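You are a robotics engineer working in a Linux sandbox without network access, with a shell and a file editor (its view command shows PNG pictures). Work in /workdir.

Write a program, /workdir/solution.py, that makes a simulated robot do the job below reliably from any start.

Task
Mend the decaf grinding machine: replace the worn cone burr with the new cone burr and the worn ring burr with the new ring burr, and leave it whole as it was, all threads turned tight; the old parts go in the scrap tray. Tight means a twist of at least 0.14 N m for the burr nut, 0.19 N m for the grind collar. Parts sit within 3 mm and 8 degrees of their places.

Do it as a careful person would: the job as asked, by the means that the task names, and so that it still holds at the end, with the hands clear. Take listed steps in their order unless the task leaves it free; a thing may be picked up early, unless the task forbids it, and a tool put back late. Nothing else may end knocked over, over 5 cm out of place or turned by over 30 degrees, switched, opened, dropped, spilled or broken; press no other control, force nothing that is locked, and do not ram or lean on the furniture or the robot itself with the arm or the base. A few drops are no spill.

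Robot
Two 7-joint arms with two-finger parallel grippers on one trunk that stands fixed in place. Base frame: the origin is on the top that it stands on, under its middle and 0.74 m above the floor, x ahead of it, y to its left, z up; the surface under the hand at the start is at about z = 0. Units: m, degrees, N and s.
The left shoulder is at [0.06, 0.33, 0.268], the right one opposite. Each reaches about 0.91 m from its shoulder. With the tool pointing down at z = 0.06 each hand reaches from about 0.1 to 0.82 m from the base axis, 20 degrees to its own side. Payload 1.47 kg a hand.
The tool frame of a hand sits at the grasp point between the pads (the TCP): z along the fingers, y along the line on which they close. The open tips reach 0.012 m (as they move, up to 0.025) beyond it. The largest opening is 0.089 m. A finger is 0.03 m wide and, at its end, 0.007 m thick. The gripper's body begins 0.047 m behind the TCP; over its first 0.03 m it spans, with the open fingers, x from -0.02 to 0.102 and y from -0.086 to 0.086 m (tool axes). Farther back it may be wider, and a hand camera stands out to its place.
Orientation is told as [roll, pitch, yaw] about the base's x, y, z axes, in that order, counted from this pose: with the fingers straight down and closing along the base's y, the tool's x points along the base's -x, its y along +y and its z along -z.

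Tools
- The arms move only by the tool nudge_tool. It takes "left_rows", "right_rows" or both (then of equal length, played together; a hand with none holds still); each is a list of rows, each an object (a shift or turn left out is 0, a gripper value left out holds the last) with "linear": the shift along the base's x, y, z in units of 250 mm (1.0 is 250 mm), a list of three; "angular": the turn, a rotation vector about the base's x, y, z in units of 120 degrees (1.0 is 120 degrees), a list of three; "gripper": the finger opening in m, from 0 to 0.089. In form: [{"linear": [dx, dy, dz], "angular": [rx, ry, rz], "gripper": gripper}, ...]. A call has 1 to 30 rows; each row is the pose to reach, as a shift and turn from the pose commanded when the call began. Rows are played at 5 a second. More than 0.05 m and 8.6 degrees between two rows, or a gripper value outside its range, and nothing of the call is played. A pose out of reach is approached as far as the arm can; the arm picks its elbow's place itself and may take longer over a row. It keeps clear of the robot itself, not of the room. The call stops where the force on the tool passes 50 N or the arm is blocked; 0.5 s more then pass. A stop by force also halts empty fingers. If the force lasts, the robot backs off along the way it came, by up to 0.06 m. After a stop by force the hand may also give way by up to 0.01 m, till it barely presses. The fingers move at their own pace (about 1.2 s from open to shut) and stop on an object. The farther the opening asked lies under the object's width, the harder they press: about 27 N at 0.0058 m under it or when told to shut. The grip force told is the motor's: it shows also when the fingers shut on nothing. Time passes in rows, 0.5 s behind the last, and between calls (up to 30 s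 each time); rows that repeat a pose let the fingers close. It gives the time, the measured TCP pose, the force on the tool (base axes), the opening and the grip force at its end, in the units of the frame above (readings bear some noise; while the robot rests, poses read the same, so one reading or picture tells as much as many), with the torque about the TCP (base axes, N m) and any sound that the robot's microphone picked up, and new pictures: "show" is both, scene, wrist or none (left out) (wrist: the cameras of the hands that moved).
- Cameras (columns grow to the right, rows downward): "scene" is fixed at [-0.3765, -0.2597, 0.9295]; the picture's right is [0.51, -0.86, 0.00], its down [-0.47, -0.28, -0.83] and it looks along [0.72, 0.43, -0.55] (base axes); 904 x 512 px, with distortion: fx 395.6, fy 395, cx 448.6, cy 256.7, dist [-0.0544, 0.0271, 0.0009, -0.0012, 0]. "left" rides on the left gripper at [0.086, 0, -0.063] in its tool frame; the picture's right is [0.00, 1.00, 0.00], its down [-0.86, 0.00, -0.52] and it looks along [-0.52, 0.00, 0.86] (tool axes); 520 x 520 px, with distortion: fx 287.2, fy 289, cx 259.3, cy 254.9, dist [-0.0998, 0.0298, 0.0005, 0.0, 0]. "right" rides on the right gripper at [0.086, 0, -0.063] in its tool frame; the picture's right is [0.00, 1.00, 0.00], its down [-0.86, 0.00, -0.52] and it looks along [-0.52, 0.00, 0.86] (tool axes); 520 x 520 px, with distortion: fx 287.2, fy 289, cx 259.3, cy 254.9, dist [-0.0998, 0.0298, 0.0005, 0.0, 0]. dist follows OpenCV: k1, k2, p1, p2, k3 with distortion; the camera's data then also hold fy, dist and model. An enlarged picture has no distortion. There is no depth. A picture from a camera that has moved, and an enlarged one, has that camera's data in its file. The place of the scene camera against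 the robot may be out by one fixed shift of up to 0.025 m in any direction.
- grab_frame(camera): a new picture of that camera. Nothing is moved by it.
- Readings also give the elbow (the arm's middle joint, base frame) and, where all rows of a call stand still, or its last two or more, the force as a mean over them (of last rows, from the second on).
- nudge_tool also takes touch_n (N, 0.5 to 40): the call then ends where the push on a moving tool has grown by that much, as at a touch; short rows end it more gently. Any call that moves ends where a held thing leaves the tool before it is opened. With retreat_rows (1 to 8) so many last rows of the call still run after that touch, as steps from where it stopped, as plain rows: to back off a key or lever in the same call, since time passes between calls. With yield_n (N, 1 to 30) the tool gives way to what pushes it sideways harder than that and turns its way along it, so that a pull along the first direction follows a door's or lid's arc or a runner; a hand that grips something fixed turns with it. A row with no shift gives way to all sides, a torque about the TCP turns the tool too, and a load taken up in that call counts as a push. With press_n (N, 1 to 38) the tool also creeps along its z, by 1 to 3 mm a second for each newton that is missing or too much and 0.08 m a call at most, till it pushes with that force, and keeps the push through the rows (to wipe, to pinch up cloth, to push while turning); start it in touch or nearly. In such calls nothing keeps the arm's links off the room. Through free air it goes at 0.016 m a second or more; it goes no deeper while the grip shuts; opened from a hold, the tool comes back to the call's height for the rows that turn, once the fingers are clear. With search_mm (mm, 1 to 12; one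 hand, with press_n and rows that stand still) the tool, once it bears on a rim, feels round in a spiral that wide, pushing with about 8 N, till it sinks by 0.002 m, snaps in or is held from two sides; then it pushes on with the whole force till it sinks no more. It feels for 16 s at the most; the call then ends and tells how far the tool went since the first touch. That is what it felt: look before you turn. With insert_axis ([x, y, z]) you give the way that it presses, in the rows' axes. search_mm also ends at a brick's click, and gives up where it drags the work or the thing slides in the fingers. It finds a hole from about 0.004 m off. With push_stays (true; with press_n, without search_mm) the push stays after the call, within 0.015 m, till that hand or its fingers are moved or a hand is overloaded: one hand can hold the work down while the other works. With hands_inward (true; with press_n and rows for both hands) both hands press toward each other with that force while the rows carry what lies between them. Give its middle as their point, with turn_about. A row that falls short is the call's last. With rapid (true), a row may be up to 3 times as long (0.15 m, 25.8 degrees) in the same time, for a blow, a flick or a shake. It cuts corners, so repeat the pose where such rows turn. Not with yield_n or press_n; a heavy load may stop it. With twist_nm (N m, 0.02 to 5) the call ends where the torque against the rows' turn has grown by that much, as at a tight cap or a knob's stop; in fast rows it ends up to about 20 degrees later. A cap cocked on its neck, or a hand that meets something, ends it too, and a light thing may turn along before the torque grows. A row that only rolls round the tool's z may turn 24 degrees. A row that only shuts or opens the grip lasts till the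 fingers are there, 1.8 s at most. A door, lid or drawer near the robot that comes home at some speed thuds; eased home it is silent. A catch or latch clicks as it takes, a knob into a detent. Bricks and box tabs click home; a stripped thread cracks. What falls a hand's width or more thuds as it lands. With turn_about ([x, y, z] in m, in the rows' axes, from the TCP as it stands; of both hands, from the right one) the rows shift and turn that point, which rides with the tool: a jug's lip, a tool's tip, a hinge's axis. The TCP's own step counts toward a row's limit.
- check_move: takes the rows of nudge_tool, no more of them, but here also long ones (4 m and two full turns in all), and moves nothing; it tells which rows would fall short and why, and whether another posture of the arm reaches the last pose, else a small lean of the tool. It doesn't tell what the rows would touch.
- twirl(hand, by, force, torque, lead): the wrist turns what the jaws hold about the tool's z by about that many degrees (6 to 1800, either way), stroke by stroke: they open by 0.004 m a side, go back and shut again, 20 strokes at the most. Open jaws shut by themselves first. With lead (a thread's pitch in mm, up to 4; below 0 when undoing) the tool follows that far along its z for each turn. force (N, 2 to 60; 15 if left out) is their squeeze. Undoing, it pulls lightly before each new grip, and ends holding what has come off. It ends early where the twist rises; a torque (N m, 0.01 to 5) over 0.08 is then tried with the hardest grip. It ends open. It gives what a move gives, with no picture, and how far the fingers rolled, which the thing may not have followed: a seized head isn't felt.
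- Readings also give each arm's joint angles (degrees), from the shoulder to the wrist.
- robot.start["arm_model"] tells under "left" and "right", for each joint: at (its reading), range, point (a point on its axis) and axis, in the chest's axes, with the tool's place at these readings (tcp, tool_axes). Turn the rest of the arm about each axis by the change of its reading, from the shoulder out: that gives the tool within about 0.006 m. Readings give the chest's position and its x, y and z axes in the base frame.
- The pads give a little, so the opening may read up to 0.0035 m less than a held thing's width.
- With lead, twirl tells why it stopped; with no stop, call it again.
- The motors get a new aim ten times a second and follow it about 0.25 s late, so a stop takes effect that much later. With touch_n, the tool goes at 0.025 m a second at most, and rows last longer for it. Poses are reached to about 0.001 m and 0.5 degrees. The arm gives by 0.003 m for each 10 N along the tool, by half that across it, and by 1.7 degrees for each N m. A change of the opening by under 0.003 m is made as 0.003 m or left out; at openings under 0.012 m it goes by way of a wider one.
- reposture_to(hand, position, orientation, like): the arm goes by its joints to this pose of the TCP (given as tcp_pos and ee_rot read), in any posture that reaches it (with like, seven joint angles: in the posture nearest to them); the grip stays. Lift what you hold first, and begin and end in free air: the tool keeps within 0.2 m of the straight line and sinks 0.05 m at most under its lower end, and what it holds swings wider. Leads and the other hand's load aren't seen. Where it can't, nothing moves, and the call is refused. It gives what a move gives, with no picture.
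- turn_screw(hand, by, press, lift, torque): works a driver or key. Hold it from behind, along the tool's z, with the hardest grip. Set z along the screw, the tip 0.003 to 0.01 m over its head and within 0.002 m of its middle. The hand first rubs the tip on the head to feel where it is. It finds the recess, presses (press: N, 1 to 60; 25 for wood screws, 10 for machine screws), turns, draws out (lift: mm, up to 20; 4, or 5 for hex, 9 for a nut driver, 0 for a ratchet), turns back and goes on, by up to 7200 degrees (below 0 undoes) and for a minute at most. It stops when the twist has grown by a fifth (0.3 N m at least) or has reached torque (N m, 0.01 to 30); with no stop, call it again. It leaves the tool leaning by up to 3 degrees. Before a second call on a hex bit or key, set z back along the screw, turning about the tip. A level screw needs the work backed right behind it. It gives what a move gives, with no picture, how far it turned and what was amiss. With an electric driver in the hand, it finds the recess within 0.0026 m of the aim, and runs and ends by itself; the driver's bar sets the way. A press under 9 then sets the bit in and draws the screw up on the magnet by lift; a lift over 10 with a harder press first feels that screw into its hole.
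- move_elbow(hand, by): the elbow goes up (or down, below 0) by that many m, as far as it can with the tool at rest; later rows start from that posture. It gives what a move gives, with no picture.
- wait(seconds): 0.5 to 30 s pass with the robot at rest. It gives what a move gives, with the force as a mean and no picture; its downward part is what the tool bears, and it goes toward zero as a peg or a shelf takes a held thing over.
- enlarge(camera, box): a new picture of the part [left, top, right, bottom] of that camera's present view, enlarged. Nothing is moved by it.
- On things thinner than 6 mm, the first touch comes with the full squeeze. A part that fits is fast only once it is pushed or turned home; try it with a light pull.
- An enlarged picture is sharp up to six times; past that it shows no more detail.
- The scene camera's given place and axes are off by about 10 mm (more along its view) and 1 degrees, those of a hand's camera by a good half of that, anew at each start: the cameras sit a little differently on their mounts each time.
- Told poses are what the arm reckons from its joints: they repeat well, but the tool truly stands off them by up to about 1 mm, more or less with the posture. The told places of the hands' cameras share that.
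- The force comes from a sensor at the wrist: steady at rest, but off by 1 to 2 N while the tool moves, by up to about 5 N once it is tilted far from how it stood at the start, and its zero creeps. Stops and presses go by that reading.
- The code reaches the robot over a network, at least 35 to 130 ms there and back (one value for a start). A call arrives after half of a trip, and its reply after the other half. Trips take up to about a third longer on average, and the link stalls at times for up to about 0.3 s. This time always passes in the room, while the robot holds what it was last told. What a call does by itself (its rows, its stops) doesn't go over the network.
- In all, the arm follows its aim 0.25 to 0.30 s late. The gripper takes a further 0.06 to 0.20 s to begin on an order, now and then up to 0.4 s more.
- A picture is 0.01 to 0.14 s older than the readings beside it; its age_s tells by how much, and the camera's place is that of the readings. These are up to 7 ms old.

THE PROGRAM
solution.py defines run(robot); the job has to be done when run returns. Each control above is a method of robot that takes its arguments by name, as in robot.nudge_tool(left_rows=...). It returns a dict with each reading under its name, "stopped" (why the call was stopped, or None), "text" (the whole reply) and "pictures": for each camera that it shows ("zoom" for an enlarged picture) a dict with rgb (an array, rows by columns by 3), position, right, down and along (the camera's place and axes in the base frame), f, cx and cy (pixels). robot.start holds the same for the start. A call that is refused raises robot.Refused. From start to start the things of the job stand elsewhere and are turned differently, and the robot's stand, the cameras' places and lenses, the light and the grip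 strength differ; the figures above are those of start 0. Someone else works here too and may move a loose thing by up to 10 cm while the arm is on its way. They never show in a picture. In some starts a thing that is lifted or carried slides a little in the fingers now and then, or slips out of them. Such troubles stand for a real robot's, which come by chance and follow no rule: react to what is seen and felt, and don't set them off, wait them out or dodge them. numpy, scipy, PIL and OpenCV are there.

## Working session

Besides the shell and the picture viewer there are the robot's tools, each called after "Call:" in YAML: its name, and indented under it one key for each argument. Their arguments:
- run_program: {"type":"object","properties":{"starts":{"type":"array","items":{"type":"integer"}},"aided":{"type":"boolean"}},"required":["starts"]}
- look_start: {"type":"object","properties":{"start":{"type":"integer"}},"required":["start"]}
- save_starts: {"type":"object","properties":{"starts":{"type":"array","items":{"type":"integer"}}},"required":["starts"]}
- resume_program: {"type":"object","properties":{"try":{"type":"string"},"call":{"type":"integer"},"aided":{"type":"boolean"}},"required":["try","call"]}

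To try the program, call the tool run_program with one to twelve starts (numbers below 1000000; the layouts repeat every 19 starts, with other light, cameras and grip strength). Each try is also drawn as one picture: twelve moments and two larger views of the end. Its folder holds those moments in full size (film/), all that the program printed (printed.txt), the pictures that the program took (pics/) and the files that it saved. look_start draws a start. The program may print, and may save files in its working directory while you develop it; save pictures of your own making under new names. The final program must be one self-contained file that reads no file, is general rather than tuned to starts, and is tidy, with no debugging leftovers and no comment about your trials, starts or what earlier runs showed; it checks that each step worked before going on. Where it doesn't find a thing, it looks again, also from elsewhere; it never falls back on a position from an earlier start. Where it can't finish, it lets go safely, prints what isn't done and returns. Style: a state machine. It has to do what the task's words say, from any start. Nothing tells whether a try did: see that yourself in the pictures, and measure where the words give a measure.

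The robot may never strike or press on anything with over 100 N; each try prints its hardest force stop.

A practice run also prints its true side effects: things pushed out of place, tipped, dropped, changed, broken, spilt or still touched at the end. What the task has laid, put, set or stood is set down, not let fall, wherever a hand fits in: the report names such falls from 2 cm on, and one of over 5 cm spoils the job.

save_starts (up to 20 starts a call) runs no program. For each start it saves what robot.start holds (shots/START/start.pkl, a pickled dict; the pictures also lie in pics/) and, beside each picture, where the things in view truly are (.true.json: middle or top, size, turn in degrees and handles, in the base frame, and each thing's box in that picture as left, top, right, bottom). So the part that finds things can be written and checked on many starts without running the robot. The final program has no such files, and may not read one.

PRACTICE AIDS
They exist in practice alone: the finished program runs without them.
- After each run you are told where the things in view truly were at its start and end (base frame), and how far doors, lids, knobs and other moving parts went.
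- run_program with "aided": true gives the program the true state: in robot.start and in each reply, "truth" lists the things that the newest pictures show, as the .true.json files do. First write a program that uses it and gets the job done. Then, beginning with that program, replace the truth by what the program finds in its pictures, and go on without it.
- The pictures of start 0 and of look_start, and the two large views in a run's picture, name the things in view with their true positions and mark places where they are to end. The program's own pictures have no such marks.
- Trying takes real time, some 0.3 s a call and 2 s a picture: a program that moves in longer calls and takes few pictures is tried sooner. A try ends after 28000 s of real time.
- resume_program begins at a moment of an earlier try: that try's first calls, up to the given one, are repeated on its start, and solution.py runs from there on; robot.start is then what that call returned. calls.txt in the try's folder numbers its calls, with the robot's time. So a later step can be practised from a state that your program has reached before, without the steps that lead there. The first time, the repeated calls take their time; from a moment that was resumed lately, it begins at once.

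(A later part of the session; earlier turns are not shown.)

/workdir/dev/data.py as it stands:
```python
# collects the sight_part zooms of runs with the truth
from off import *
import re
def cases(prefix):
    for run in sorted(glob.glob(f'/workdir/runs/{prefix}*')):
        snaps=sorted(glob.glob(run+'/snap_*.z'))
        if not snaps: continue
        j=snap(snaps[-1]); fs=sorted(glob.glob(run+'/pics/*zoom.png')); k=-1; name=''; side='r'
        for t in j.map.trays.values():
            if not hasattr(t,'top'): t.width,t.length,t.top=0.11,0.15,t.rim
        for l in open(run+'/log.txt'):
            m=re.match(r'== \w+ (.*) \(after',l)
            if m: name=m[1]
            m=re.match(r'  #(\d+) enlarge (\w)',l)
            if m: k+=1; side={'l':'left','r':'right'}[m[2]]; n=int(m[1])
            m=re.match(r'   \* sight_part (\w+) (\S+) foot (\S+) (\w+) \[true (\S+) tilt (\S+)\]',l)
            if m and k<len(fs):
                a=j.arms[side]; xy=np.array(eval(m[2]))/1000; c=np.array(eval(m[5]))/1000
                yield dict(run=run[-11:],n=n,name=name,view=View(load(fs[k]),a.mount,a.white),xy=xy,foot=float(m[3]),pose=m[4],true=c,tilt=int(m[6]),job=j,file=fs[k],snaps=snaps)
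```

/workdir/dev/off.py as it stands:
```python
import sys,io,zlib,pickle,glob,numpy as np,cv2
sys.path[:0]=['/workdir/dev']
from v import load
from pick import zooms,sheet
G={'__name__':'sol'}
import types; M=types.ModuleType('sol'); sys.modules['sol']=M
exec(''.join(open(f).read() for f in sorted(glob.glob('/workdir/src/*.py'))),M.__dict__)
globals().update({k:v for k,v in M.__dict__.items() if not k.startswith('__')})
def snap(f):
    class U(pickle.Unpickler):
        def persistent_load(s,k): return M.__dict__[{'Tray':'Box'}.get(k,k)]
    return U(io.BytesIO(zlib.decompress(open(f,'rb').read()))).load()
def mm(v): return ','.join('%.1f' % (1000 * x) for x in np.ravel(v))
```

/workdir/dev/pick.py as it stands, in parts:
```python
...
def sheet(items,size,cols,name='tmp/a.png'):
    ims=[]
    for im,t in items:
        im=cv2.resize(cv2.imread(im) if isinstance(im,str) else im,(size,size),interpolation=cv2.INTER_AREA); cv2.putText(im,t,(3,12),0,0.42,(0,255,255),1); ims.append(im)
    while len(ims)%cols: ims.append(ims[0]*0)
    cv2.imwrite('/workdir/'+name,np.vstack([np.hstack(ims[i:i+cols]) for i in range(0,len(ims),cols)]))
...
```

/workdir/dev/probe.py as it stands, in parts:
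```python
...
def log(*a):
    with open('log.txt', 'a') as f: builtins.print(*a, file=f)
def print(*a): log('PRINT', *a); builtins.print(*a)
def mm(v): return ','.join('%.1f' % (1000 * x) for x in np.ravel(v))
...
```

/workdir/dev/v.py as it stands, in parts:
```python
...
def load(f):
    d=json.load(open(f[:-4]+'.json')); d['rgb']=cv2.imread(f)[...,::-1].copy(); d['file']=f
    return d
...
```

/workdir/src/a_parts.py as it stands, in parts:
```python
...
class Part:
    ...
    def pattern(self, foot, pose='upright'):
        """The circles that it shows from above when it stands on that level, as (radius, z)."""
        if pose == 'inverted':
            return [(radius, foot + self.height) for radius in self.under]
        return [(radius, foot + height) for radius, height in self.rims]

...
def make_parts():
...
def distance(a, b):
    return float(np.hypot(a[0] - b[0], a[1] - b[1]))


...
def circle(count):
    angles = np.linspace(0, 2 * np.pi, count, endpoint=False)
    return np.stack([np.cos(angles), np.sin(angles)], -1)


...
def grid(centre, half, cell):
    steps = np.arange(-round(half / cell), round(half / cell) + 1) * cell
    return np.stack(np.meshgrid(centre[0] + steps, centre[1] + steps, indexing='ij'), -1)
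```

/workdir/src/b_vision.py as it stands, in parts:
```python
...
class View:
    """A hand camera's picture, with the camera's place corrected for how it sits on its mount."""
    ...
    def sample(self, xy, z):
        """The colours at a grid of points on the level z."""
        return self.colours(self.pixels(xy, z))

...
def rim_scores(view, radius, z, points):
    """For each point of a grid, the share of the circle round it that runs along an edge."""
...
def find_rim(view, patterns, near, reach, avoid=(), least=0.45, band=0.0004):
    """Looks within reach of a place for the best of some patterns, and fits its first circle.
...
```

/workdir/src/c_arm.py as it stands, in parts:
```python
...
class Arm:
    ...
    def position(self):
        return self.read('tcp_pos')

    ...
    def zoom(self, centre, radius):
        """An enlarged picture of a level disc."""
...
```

View /workdir/tmp/a.png

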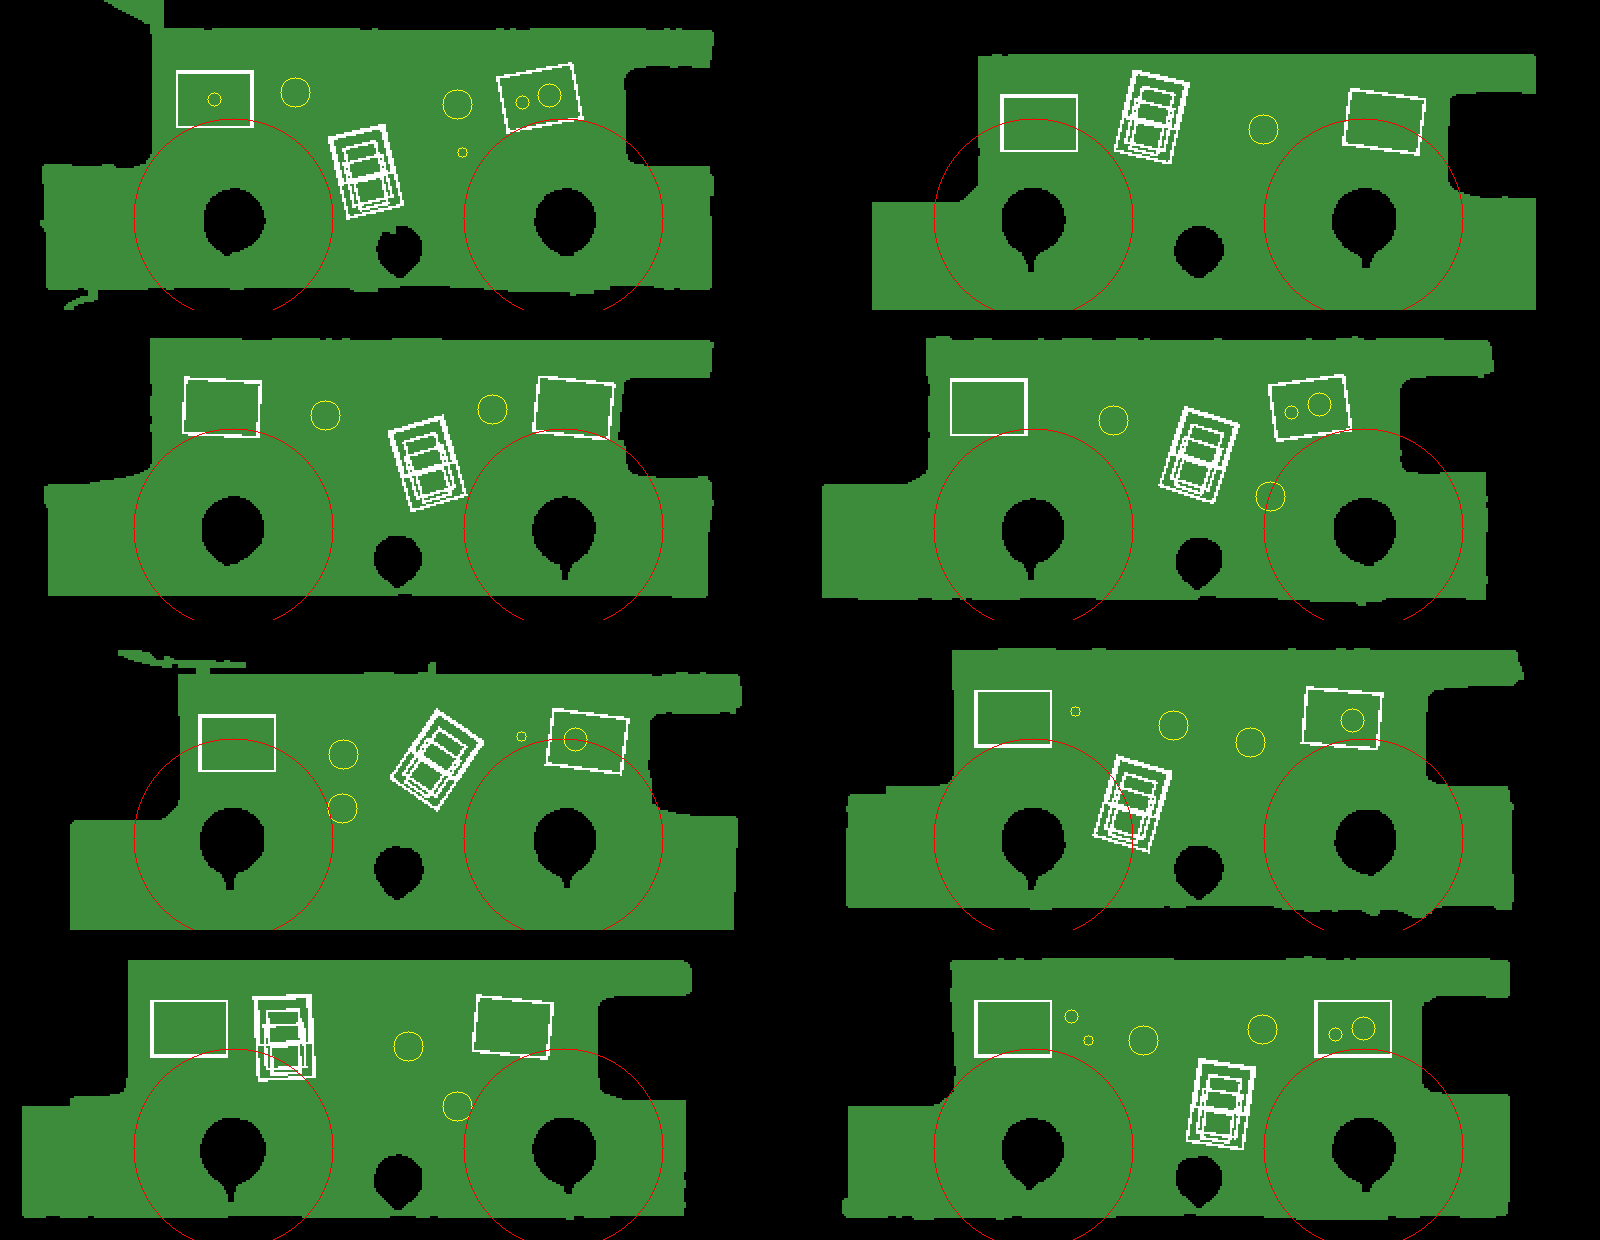

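```bash
cd /workdir; cat > dev/t12.py <<'E'
from data import *
items=[]
for c in list(cases('030'))+list(cases('031')):
    if distance(c['xy'],c['true'])>0.03: continue
    v=c['view']; p=make_parts()[c['name']]
    if v.position[2]<0.25 and c['tilt']<5 and c['n']%4: continue
    s=''
    for pose in ('upright','inverted'):
        r=find_rim(v,[p.pattern(c['foot'],pose)],c['true'][:2],0.02,least=0.2)
        s+=f' {pose[:3]} '+(f's={r.score:.2f} q={r.quality:.2f} r={r.radius*1000:.1f} e={distance(r.xy,c["true"])*1000:.1f}' if r else 'None')
    print(c['run'][-2:],c['n'],c['name'][:9],c['tilt'],s)
    if c['tilt']>5 or 'cone' in c['name'] and len(items)<3: items.append((c['file'],f"{c['run'][-2:]} {c['n']} t{c['tilt']}"))
sheet(items,300,5)
E
cd dev; python3 t12.py
```

```text
18 118 grind col 0  upr s=0.74 q=0.54 r=20.0 e=0.4 inv s=0.42 q=0.94 r=28.2 e=0.4
18 144 worn ring 0  upr s=0.83 q=0.63 r=23.4 e=1.3 inv s=0.67 q=0.98 r=23.8 e=0.9
18 208 burr nut 0  upr s=0.84 q=1.00 r=7.0 e=0.8 inv s=0.53 q=0.59 r=9.9 e=2.6
18 244 new cone  0  upr s=0.96 q=0.72 r=10.2 e=1.0 inv s=0.75 q=0.53 r=15.0 e=1.2
18 292 burr nut 0  upr s=0.81 q=1.00 r=7.1 e=1.8 inv s=0.55 q=0.60 r=9.8 e=4.1
18 307 burr nut 179  upr s=0.58 q=0.71 r=6.9 e=1.3 inv s=0.86 q=1.00 r=10.0 e=1.2
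18 329 burr nut 88  upr s=0.55 q=0.51 r=7.2 e=4.2 inv s=0.45 q=0.52 r=10.0 e=4.4
20 160 worn ring 0  upr s=0.83 q=1.00 r=23.7 e=0.5 inv s=0.71 q=1.00 r=23.7 e=0.5
20 240 burr nut 0  upr s=0.92 q=1.00 r=7.0 e=0.3 inv s=0.66 q=0.56 r=9.9 e=2.8
20 266 worn cone 0  upr s=0.92 q=0.73 r=10.2 e=0.5 inv s=0.85 q=0.53 r=15.0 e=0.6
20 280 new cone  0  upr s=0.95 q=0.72 r=10.2 e=1.1 inv s=0.79 q=0.53 r=15.0 e=1.5
20 392 new ring  0  upr s=0.92 q=0.66 r=23.3 e=1.3 inv s=0.80 q=0.99 r=23.7 e=0.9
21 158 worn ring 0  upr s=0.84 q=0.66 r=23.3 e=0.5 inv s=0.72 q=0.97 r=23.7 e=1.0
21 272 new cone  0  upr s=0.93 q=0.73 r=10.2 e=0.7 inv s=0.80 q=0.56 r=14.9 e=0.6
21 456 hopper 0  upr s=0.88 q=1.00 r=30.1 e=0.5 inv s=0.29 q=0.63 r=30.0 e=10.2
25 144 worn ring 0  upr s=0.82 q=1.00 r=23.7 e=0.2 inv s=0.68 q=1.00 r=23.7 e=0.2
25 208 burr nut 0  upr s=0.91 q=1.00 r=7.0 e=0.5 inv s=0.60 q=0.65 r=9.8 e=2.6
27 117 grind col 0  upr s=0.80 q=1.00 r=20.4 e=0.8 inv s=0.45 q=0.83 r=28.1 e=0.8
28 168 grind col 180  upr s=0.59 q=0.55 r=20.5 e=1.9 inv s=0.71 q=1.00 r=28.6 e=1.6
28 190 grind col 180  upr s=0.55 q=0.61 r=20.4 e=2.4 inv s=0.69 q=1.00 r=28.6 e=1.1
28 218 grind col 96  upr s=0.27 q=0.48 r=20.6 e=5.3 inv s=0.21 q=0.52 r=28.4 e=8.5
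28 246 grind col 0  upr s=0.68 q=1.00 r=20.4 e=0.3 inv s=0.44 q=0.50 r=28.3 e=4.4
28 272 worn ring 0  upr s=0.84 q=0.65 r=23.4 e=0.3 inv s=0.69 q=1.00 r=23.8 e=0.1
28 384 new cone  0  upr s=0.96 q=0.74 r=10.2 e=1.2 inv s=0.81 q=0.57 r=15.0 e=1.4
28 432 burr nut 0  upr s=0.81 q=1.00 r=7.0 e=0.5 inv s=0.52 q=0.61 r=9.9 e=3.4
28 437 burr nut 0  upr s=0.87 q=0.99 r=7.0 e=0.5 inv s=0.55 q=0.62 r=9.9 e=3.5
28 464 burr nut 0  upr s=0.91 q=1.00 r=7.0 e=0.3 inv s=0.59 q=0.59 r=9.8 e=2.9
28 537 new ring  0  upr s=0.92 q=0.99 r=23.0 e=1.5 inv s=0.77 q=1.00 r=23.8 e=1.5
29 206 burr nut 88  upr s=0.63 q=0.49 r=7.1 e=1.3 inv s=0.54 q=0.64 r=9.9 e=2.8
29 234 burr nut 88  upr s=0.59 q=0.59 r=7.1 e=0.8 inv s=0.47 q=0.63 r=9.9 e=3.3
30 136 grind col 0  upr s=0.77 q=0.96 r=20.4 e=0.3 inv s=0.40 q=0.67 r=28.3 e=0.5
32 116 grind col 0  upr s=0.75 q=1.00 r=20.4 e=0.4 inv s=0.40 q=0.67 r=28.2 e=3.9
32 138 worn ring 0  upr s=0.87 q=1.00 r=23.7 e=1.4 inv s=0.77 q=1.00 r=23.7 e=1.4
32 142 worn ring 0  upr s=0.88 q=1.00 r=23.7 e=1.1 inv s=0.76 q=1.00 r=23.7 e=1.1
32 164 worn ring 0  upr s=0.84 q=0.62 r=23.3 e=0.6 inv s=0.73 q=1.00 r=23.7 e=0.7
32 263 new cone  0  upr s=0.96 q=0.99 r=10.0 e=0.0 inv s=0.80 q=0.62 r=15.0 e=0.4
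32 267 new cone  0  upr s=0.95 q=0.71 r=10.2 e=0.6 inv s=0.79 q=0.59 r=15.0 e=0.8
32 283 new cone  0  upr s=0.93 q=0.70 r=10.2 e=0.7 inv s=0.77 q=0.63 r=15.0 e=0.6
32 308 new cone  0  upr s=0.95 q=0.67 r=10.2 e=0.5 inv s=0.71 q=0.52 r=15.0 e=0.4
32 333 new cone  0  upr s=0.94 q=0.95 r=10.0 e=0.8 inv s=0.70 q=0.58 r=15.0 e=0.8
32 358 new cone  0  upr s=0.95 q=0.91 r=10.0 e=0.2 inv s=0.70 q=0.58 r=15.1 e=0.1
32 386 new cone  105  upr s=0.39 q=0.50 r=10.2 e=9.6 inv s=0.29 q=0.61 r=15.0 e=9.6
32 414 new cone  0  upr s=0.96 q=0.97 r=10.0 e=0.2 inv s=0.71 q=0.60 r=15.1 e=0.5
32 439 new cone  0  upr s=0.95 q=0.94 r=10.0 e=0.5 inv s=0.71 q=0.64 r=15.0 e=1.1
32 464 new cone  0  upr s=0.96 q=0.62 r=10.3 e=0.6 inv s=0.74 q=0.54 r=15.1 e=0.7
32 489 new cone  0  upr s=0.96 q=0.62 r=10.2 e=0.7 inv s=0.72 q=0.55 r=15.0 e=0.7
32 514 new cone  0  upr s=0.95 q=0.70 r=10.2 e=1.0 inv s=0.72 q=0.60 r=15.0 e=1.0
32 539 new cone  0  upr s=0.96 q=0.92 r=10.0 e=1.2 inv s=0.73 q=0.61 r=14.9 e=1.1
```

View /workdir/tmp/a.png

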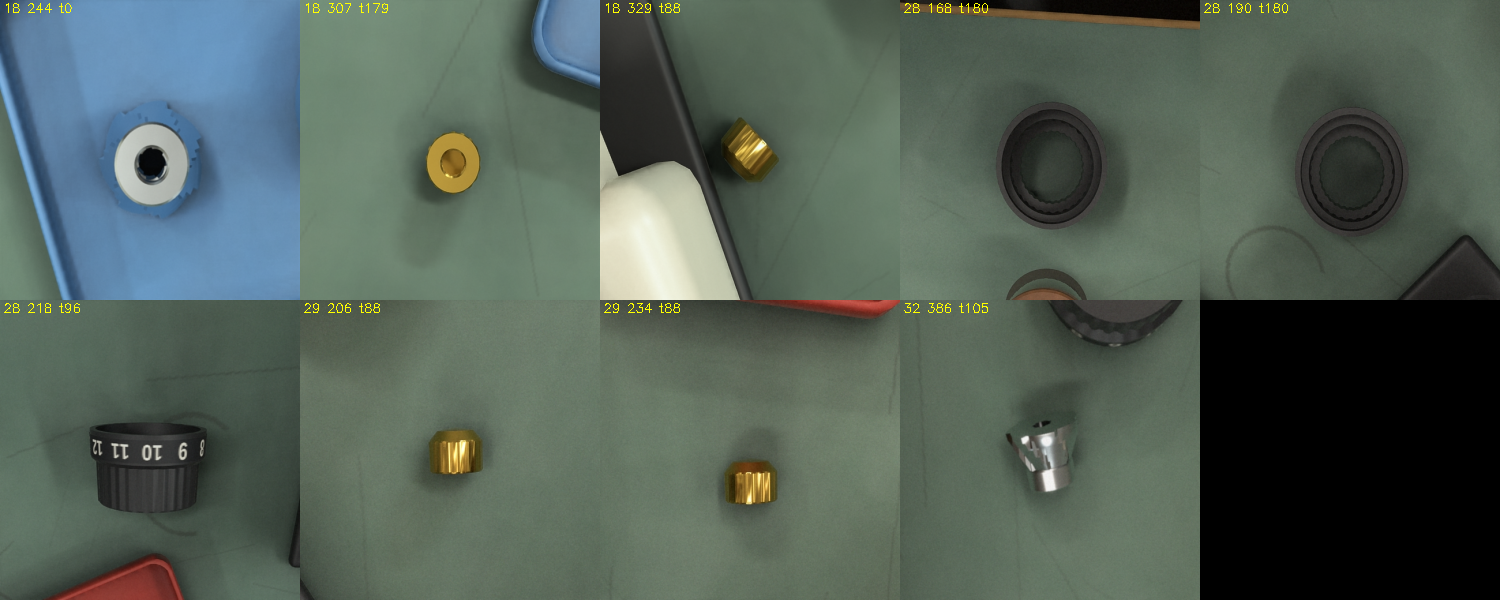

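```bash
cd /workdir; cat > dev/t13.py <<'E'
from data import *
items=[]
for c in list(cases('031')):
    if (c['run'][-2:],c['n']) not in (('28',218),('32',386),('29',234)): continue
    v=c['view']; p=make_parts()[c['name']]; z=c['true'][2]
    half=0.04 if 'collar' in p.name else 0.02
    pts=grid(c['true'][:2],half,half/250); im=v.sample(pts,z)[...,::-1].clip(0,255); im=(255*(im/255)**0.7).astype('u1').copy()
    for k in range(0,501,int(round(0.005/half*250*4))//4 if half<0.03 else 31): pass
    for k in np.arange(-half,half,0.005):
        q=int(round((k+half)/half*250)); cv2.line(im,(q,0),(q,12),(0,255,255),1); cv2.line(im,(0,q),(12,q),(0,255,255),1)
        for k2 in np.arange(-half,half,0.005): cv2.circle(im,(q,int(round((k2+half)/half*250))),1,(0,0,255),-1)
    print(c['name'],c['true'],mm(v.position))
    items.append((im,c['name']))
sheet(items,501,3)
E
cd dev; python3 t13.py
```

```text
grind collar [ 0.189 -0.155  0.031] 175.7,-151.0,309.1
burr nut [ 0.264 -0.245  0.01 ] 264.2,-262.0,317.3
new cone burr [ 0.335 -0.06   0.012] 333.0,-67.2,321.8
```

View /workdir/tmp/a.png

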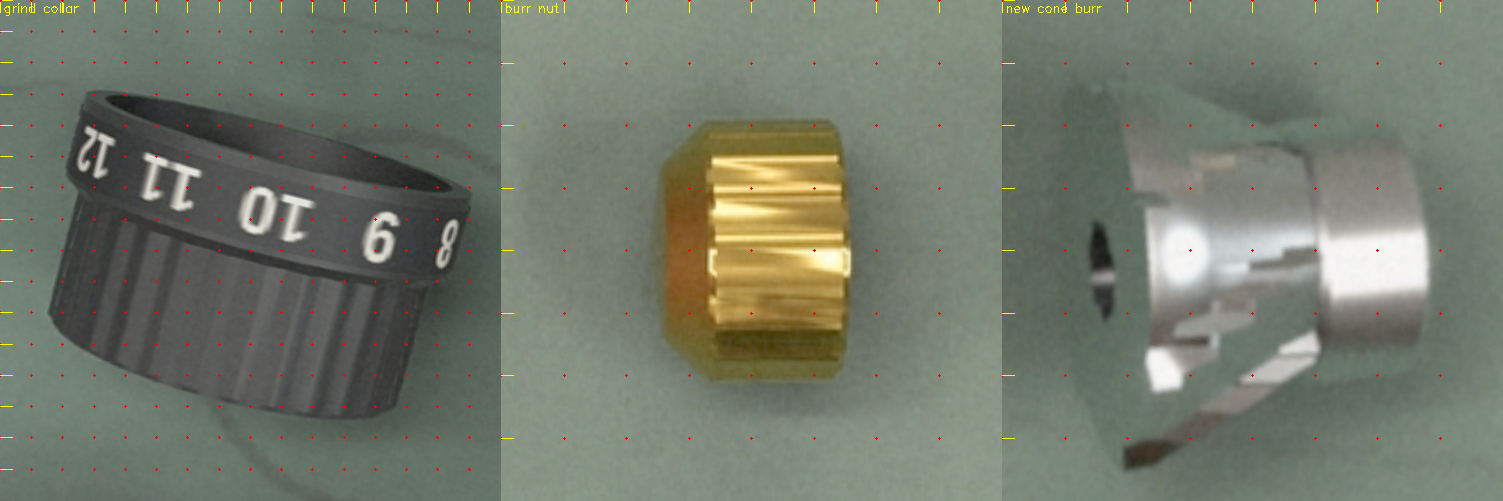

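```bash
cd /workdir; grep -h "^DROP" runs/029_*/log.txt | cut -c1-120; cat > dev/t14.py <<'E'
from data import *
from collections import defaultdict
S=defaultdict(list)
for c in list(cases('030'))+list(cases('031')):
    if distance(c['xy'],c['true'])>0.03 or 'collar' not in c['name'] or c['tilt']>5: continue
    for r,z in ((0.0297,0.030),(0.0315,0.015),(0.028,0.036),(0.0285,0.036),(0.029,0.036),(0.0275,0.036),(0.027,0.036)):
        pts=grid(c['xy'],0.036,0.00025); sc=rim_scores(c['view'],r,z,pts); m=len(pts)//2
        S[r,z].append(sc[m-2:m+3,m-2:m+3].max())
for k,v in S.items(): print(k,np.round(np.percentile(v,[0,25,50,100]),2))
# inverted ring from the deliberate drops
for run in sorted(glob.glob('/workdir/runs/029_*')):
    fs=sorted(glob.glob(run+'/pics/*zoom.png')); k=-1
    for l in open(run+'/log.txt'):
        if re.match(r'  #\d+ enlarge',l): k+=1
        m=re.match(r'DROP (worn ring burr) .* at (\S+) dist \d+ tilt (\d+)',l)
        if m and int(m[3]) in (0,179,180):
            t=np.array(eval(m[2]))/1000; v=View(load(fs[k]),np.zeros(6)); z=t[2]+0.011
            print(run[-8:],m[3],t,[(lambda r:r and (round(r.score,2),round(r.quality,2)))(find_rim(v,[p],t[:2],0.014,least=0.2)) for p in ([(0.0237,z),(0.0186,z-0.001)],[(0.0237,z),(0.0174,z)])])
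E
cd dev; python3 t14.py
```

```text
DROP grind collar d=35 step=14 at -331.0,-95.0,-709.0 dist 644 tilt 96  
DROP worn ring burr d=51 step=18 at 363.0,7.0,23.0 dist 83 tilt 90  
DROP burr nut d=20 step=22 at 125.0,74.0,10.0 dist 171 tilt 88  
DROP worn cone burr d=14 step=17 at 296.0,55.0,152.0 dist 1 tilt 0  
DROP dose hopper d=51 step=18 at 224.0,-13.0,30.0 dist 170 tilt 0 lid [0.297, -0.227, 0.015]
DROP grind collar d=45 step=12 at 226.0,54.0,22.0 dist 103 tilt 173  
DROP worn ring burr d=8 step=17 at 233.0,157.0,151.0 dist 2 tilt 0  
DROP grind collar d=34 step=15 at 237.0,90.0,168.0 dist 8 tilt 21  
DROP grind collar d=7 step=12 at 271.0,-17.0,167.0 dist 1 tilt 0  
DROP grind collar d=18 step=20 at 184.0,63.0,169.0 dist 11 tilt 23  
DROP grind collar d=63 step=21 at 259.0,932.0,-709.0 dist 844 tilt 96  
DROP worn ring burr d=47 step=21 at 232.0,-36.0,11.0 dist 136 tilt 180  
DROP burr nut d=19 step=14 at 281.0,-119.0,10.0 dist 207 tilt 88  
DROP worn cone burr d=61 step=16 at 285.0,88.0,221.0 dist 0 tilt 0  
DROP dose hopper d=40 step=24 at 260.0,169.0,30.0 dist 224 tilt 0 lid [0.328, 0.36, 0.03]
DROP grind collar d=65 step=12 at 157.0,-273.0,18.0 dist 230 tilt 180  
DROP worn ring burr d=13 step=10 at 216.0,-57.0,171.0 dist 6 tilt 41  
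DROP grind collar d=20 step=8 at 228.0,0.0,168.0 dist 7 tilt 20  
(0.0297, 0.03) [0.48 0.68 0.69 0.77]
(0.0315, 0.015) [0.49 0.55 0.61 0.89]
(0.028, 0.036) [0.65 0.72 0.74 0.89]
(0.0285, 0.036) [0.61 0.67 0.69 0.86]
(0.029, 0.036) [0.5  0.66 0.68 0.7 ]
(0.0275, 0.036) [0.41 0.45 0.48 0.54]
(0.027, 0.036) [0.19 0.19 0.23 0.27]
9_start3 0 [0.233 0.157 0.151] [(np.float64(0.88), np.float64(0.76)), (np.float64(0.67), np.float64(0.57))]
9_start7 180 [ 0.232 -0.036  0.011] [(np.float64(0.53), np.float64(0.53)), (np.float64(0.53), np.float64(0.49))]
```

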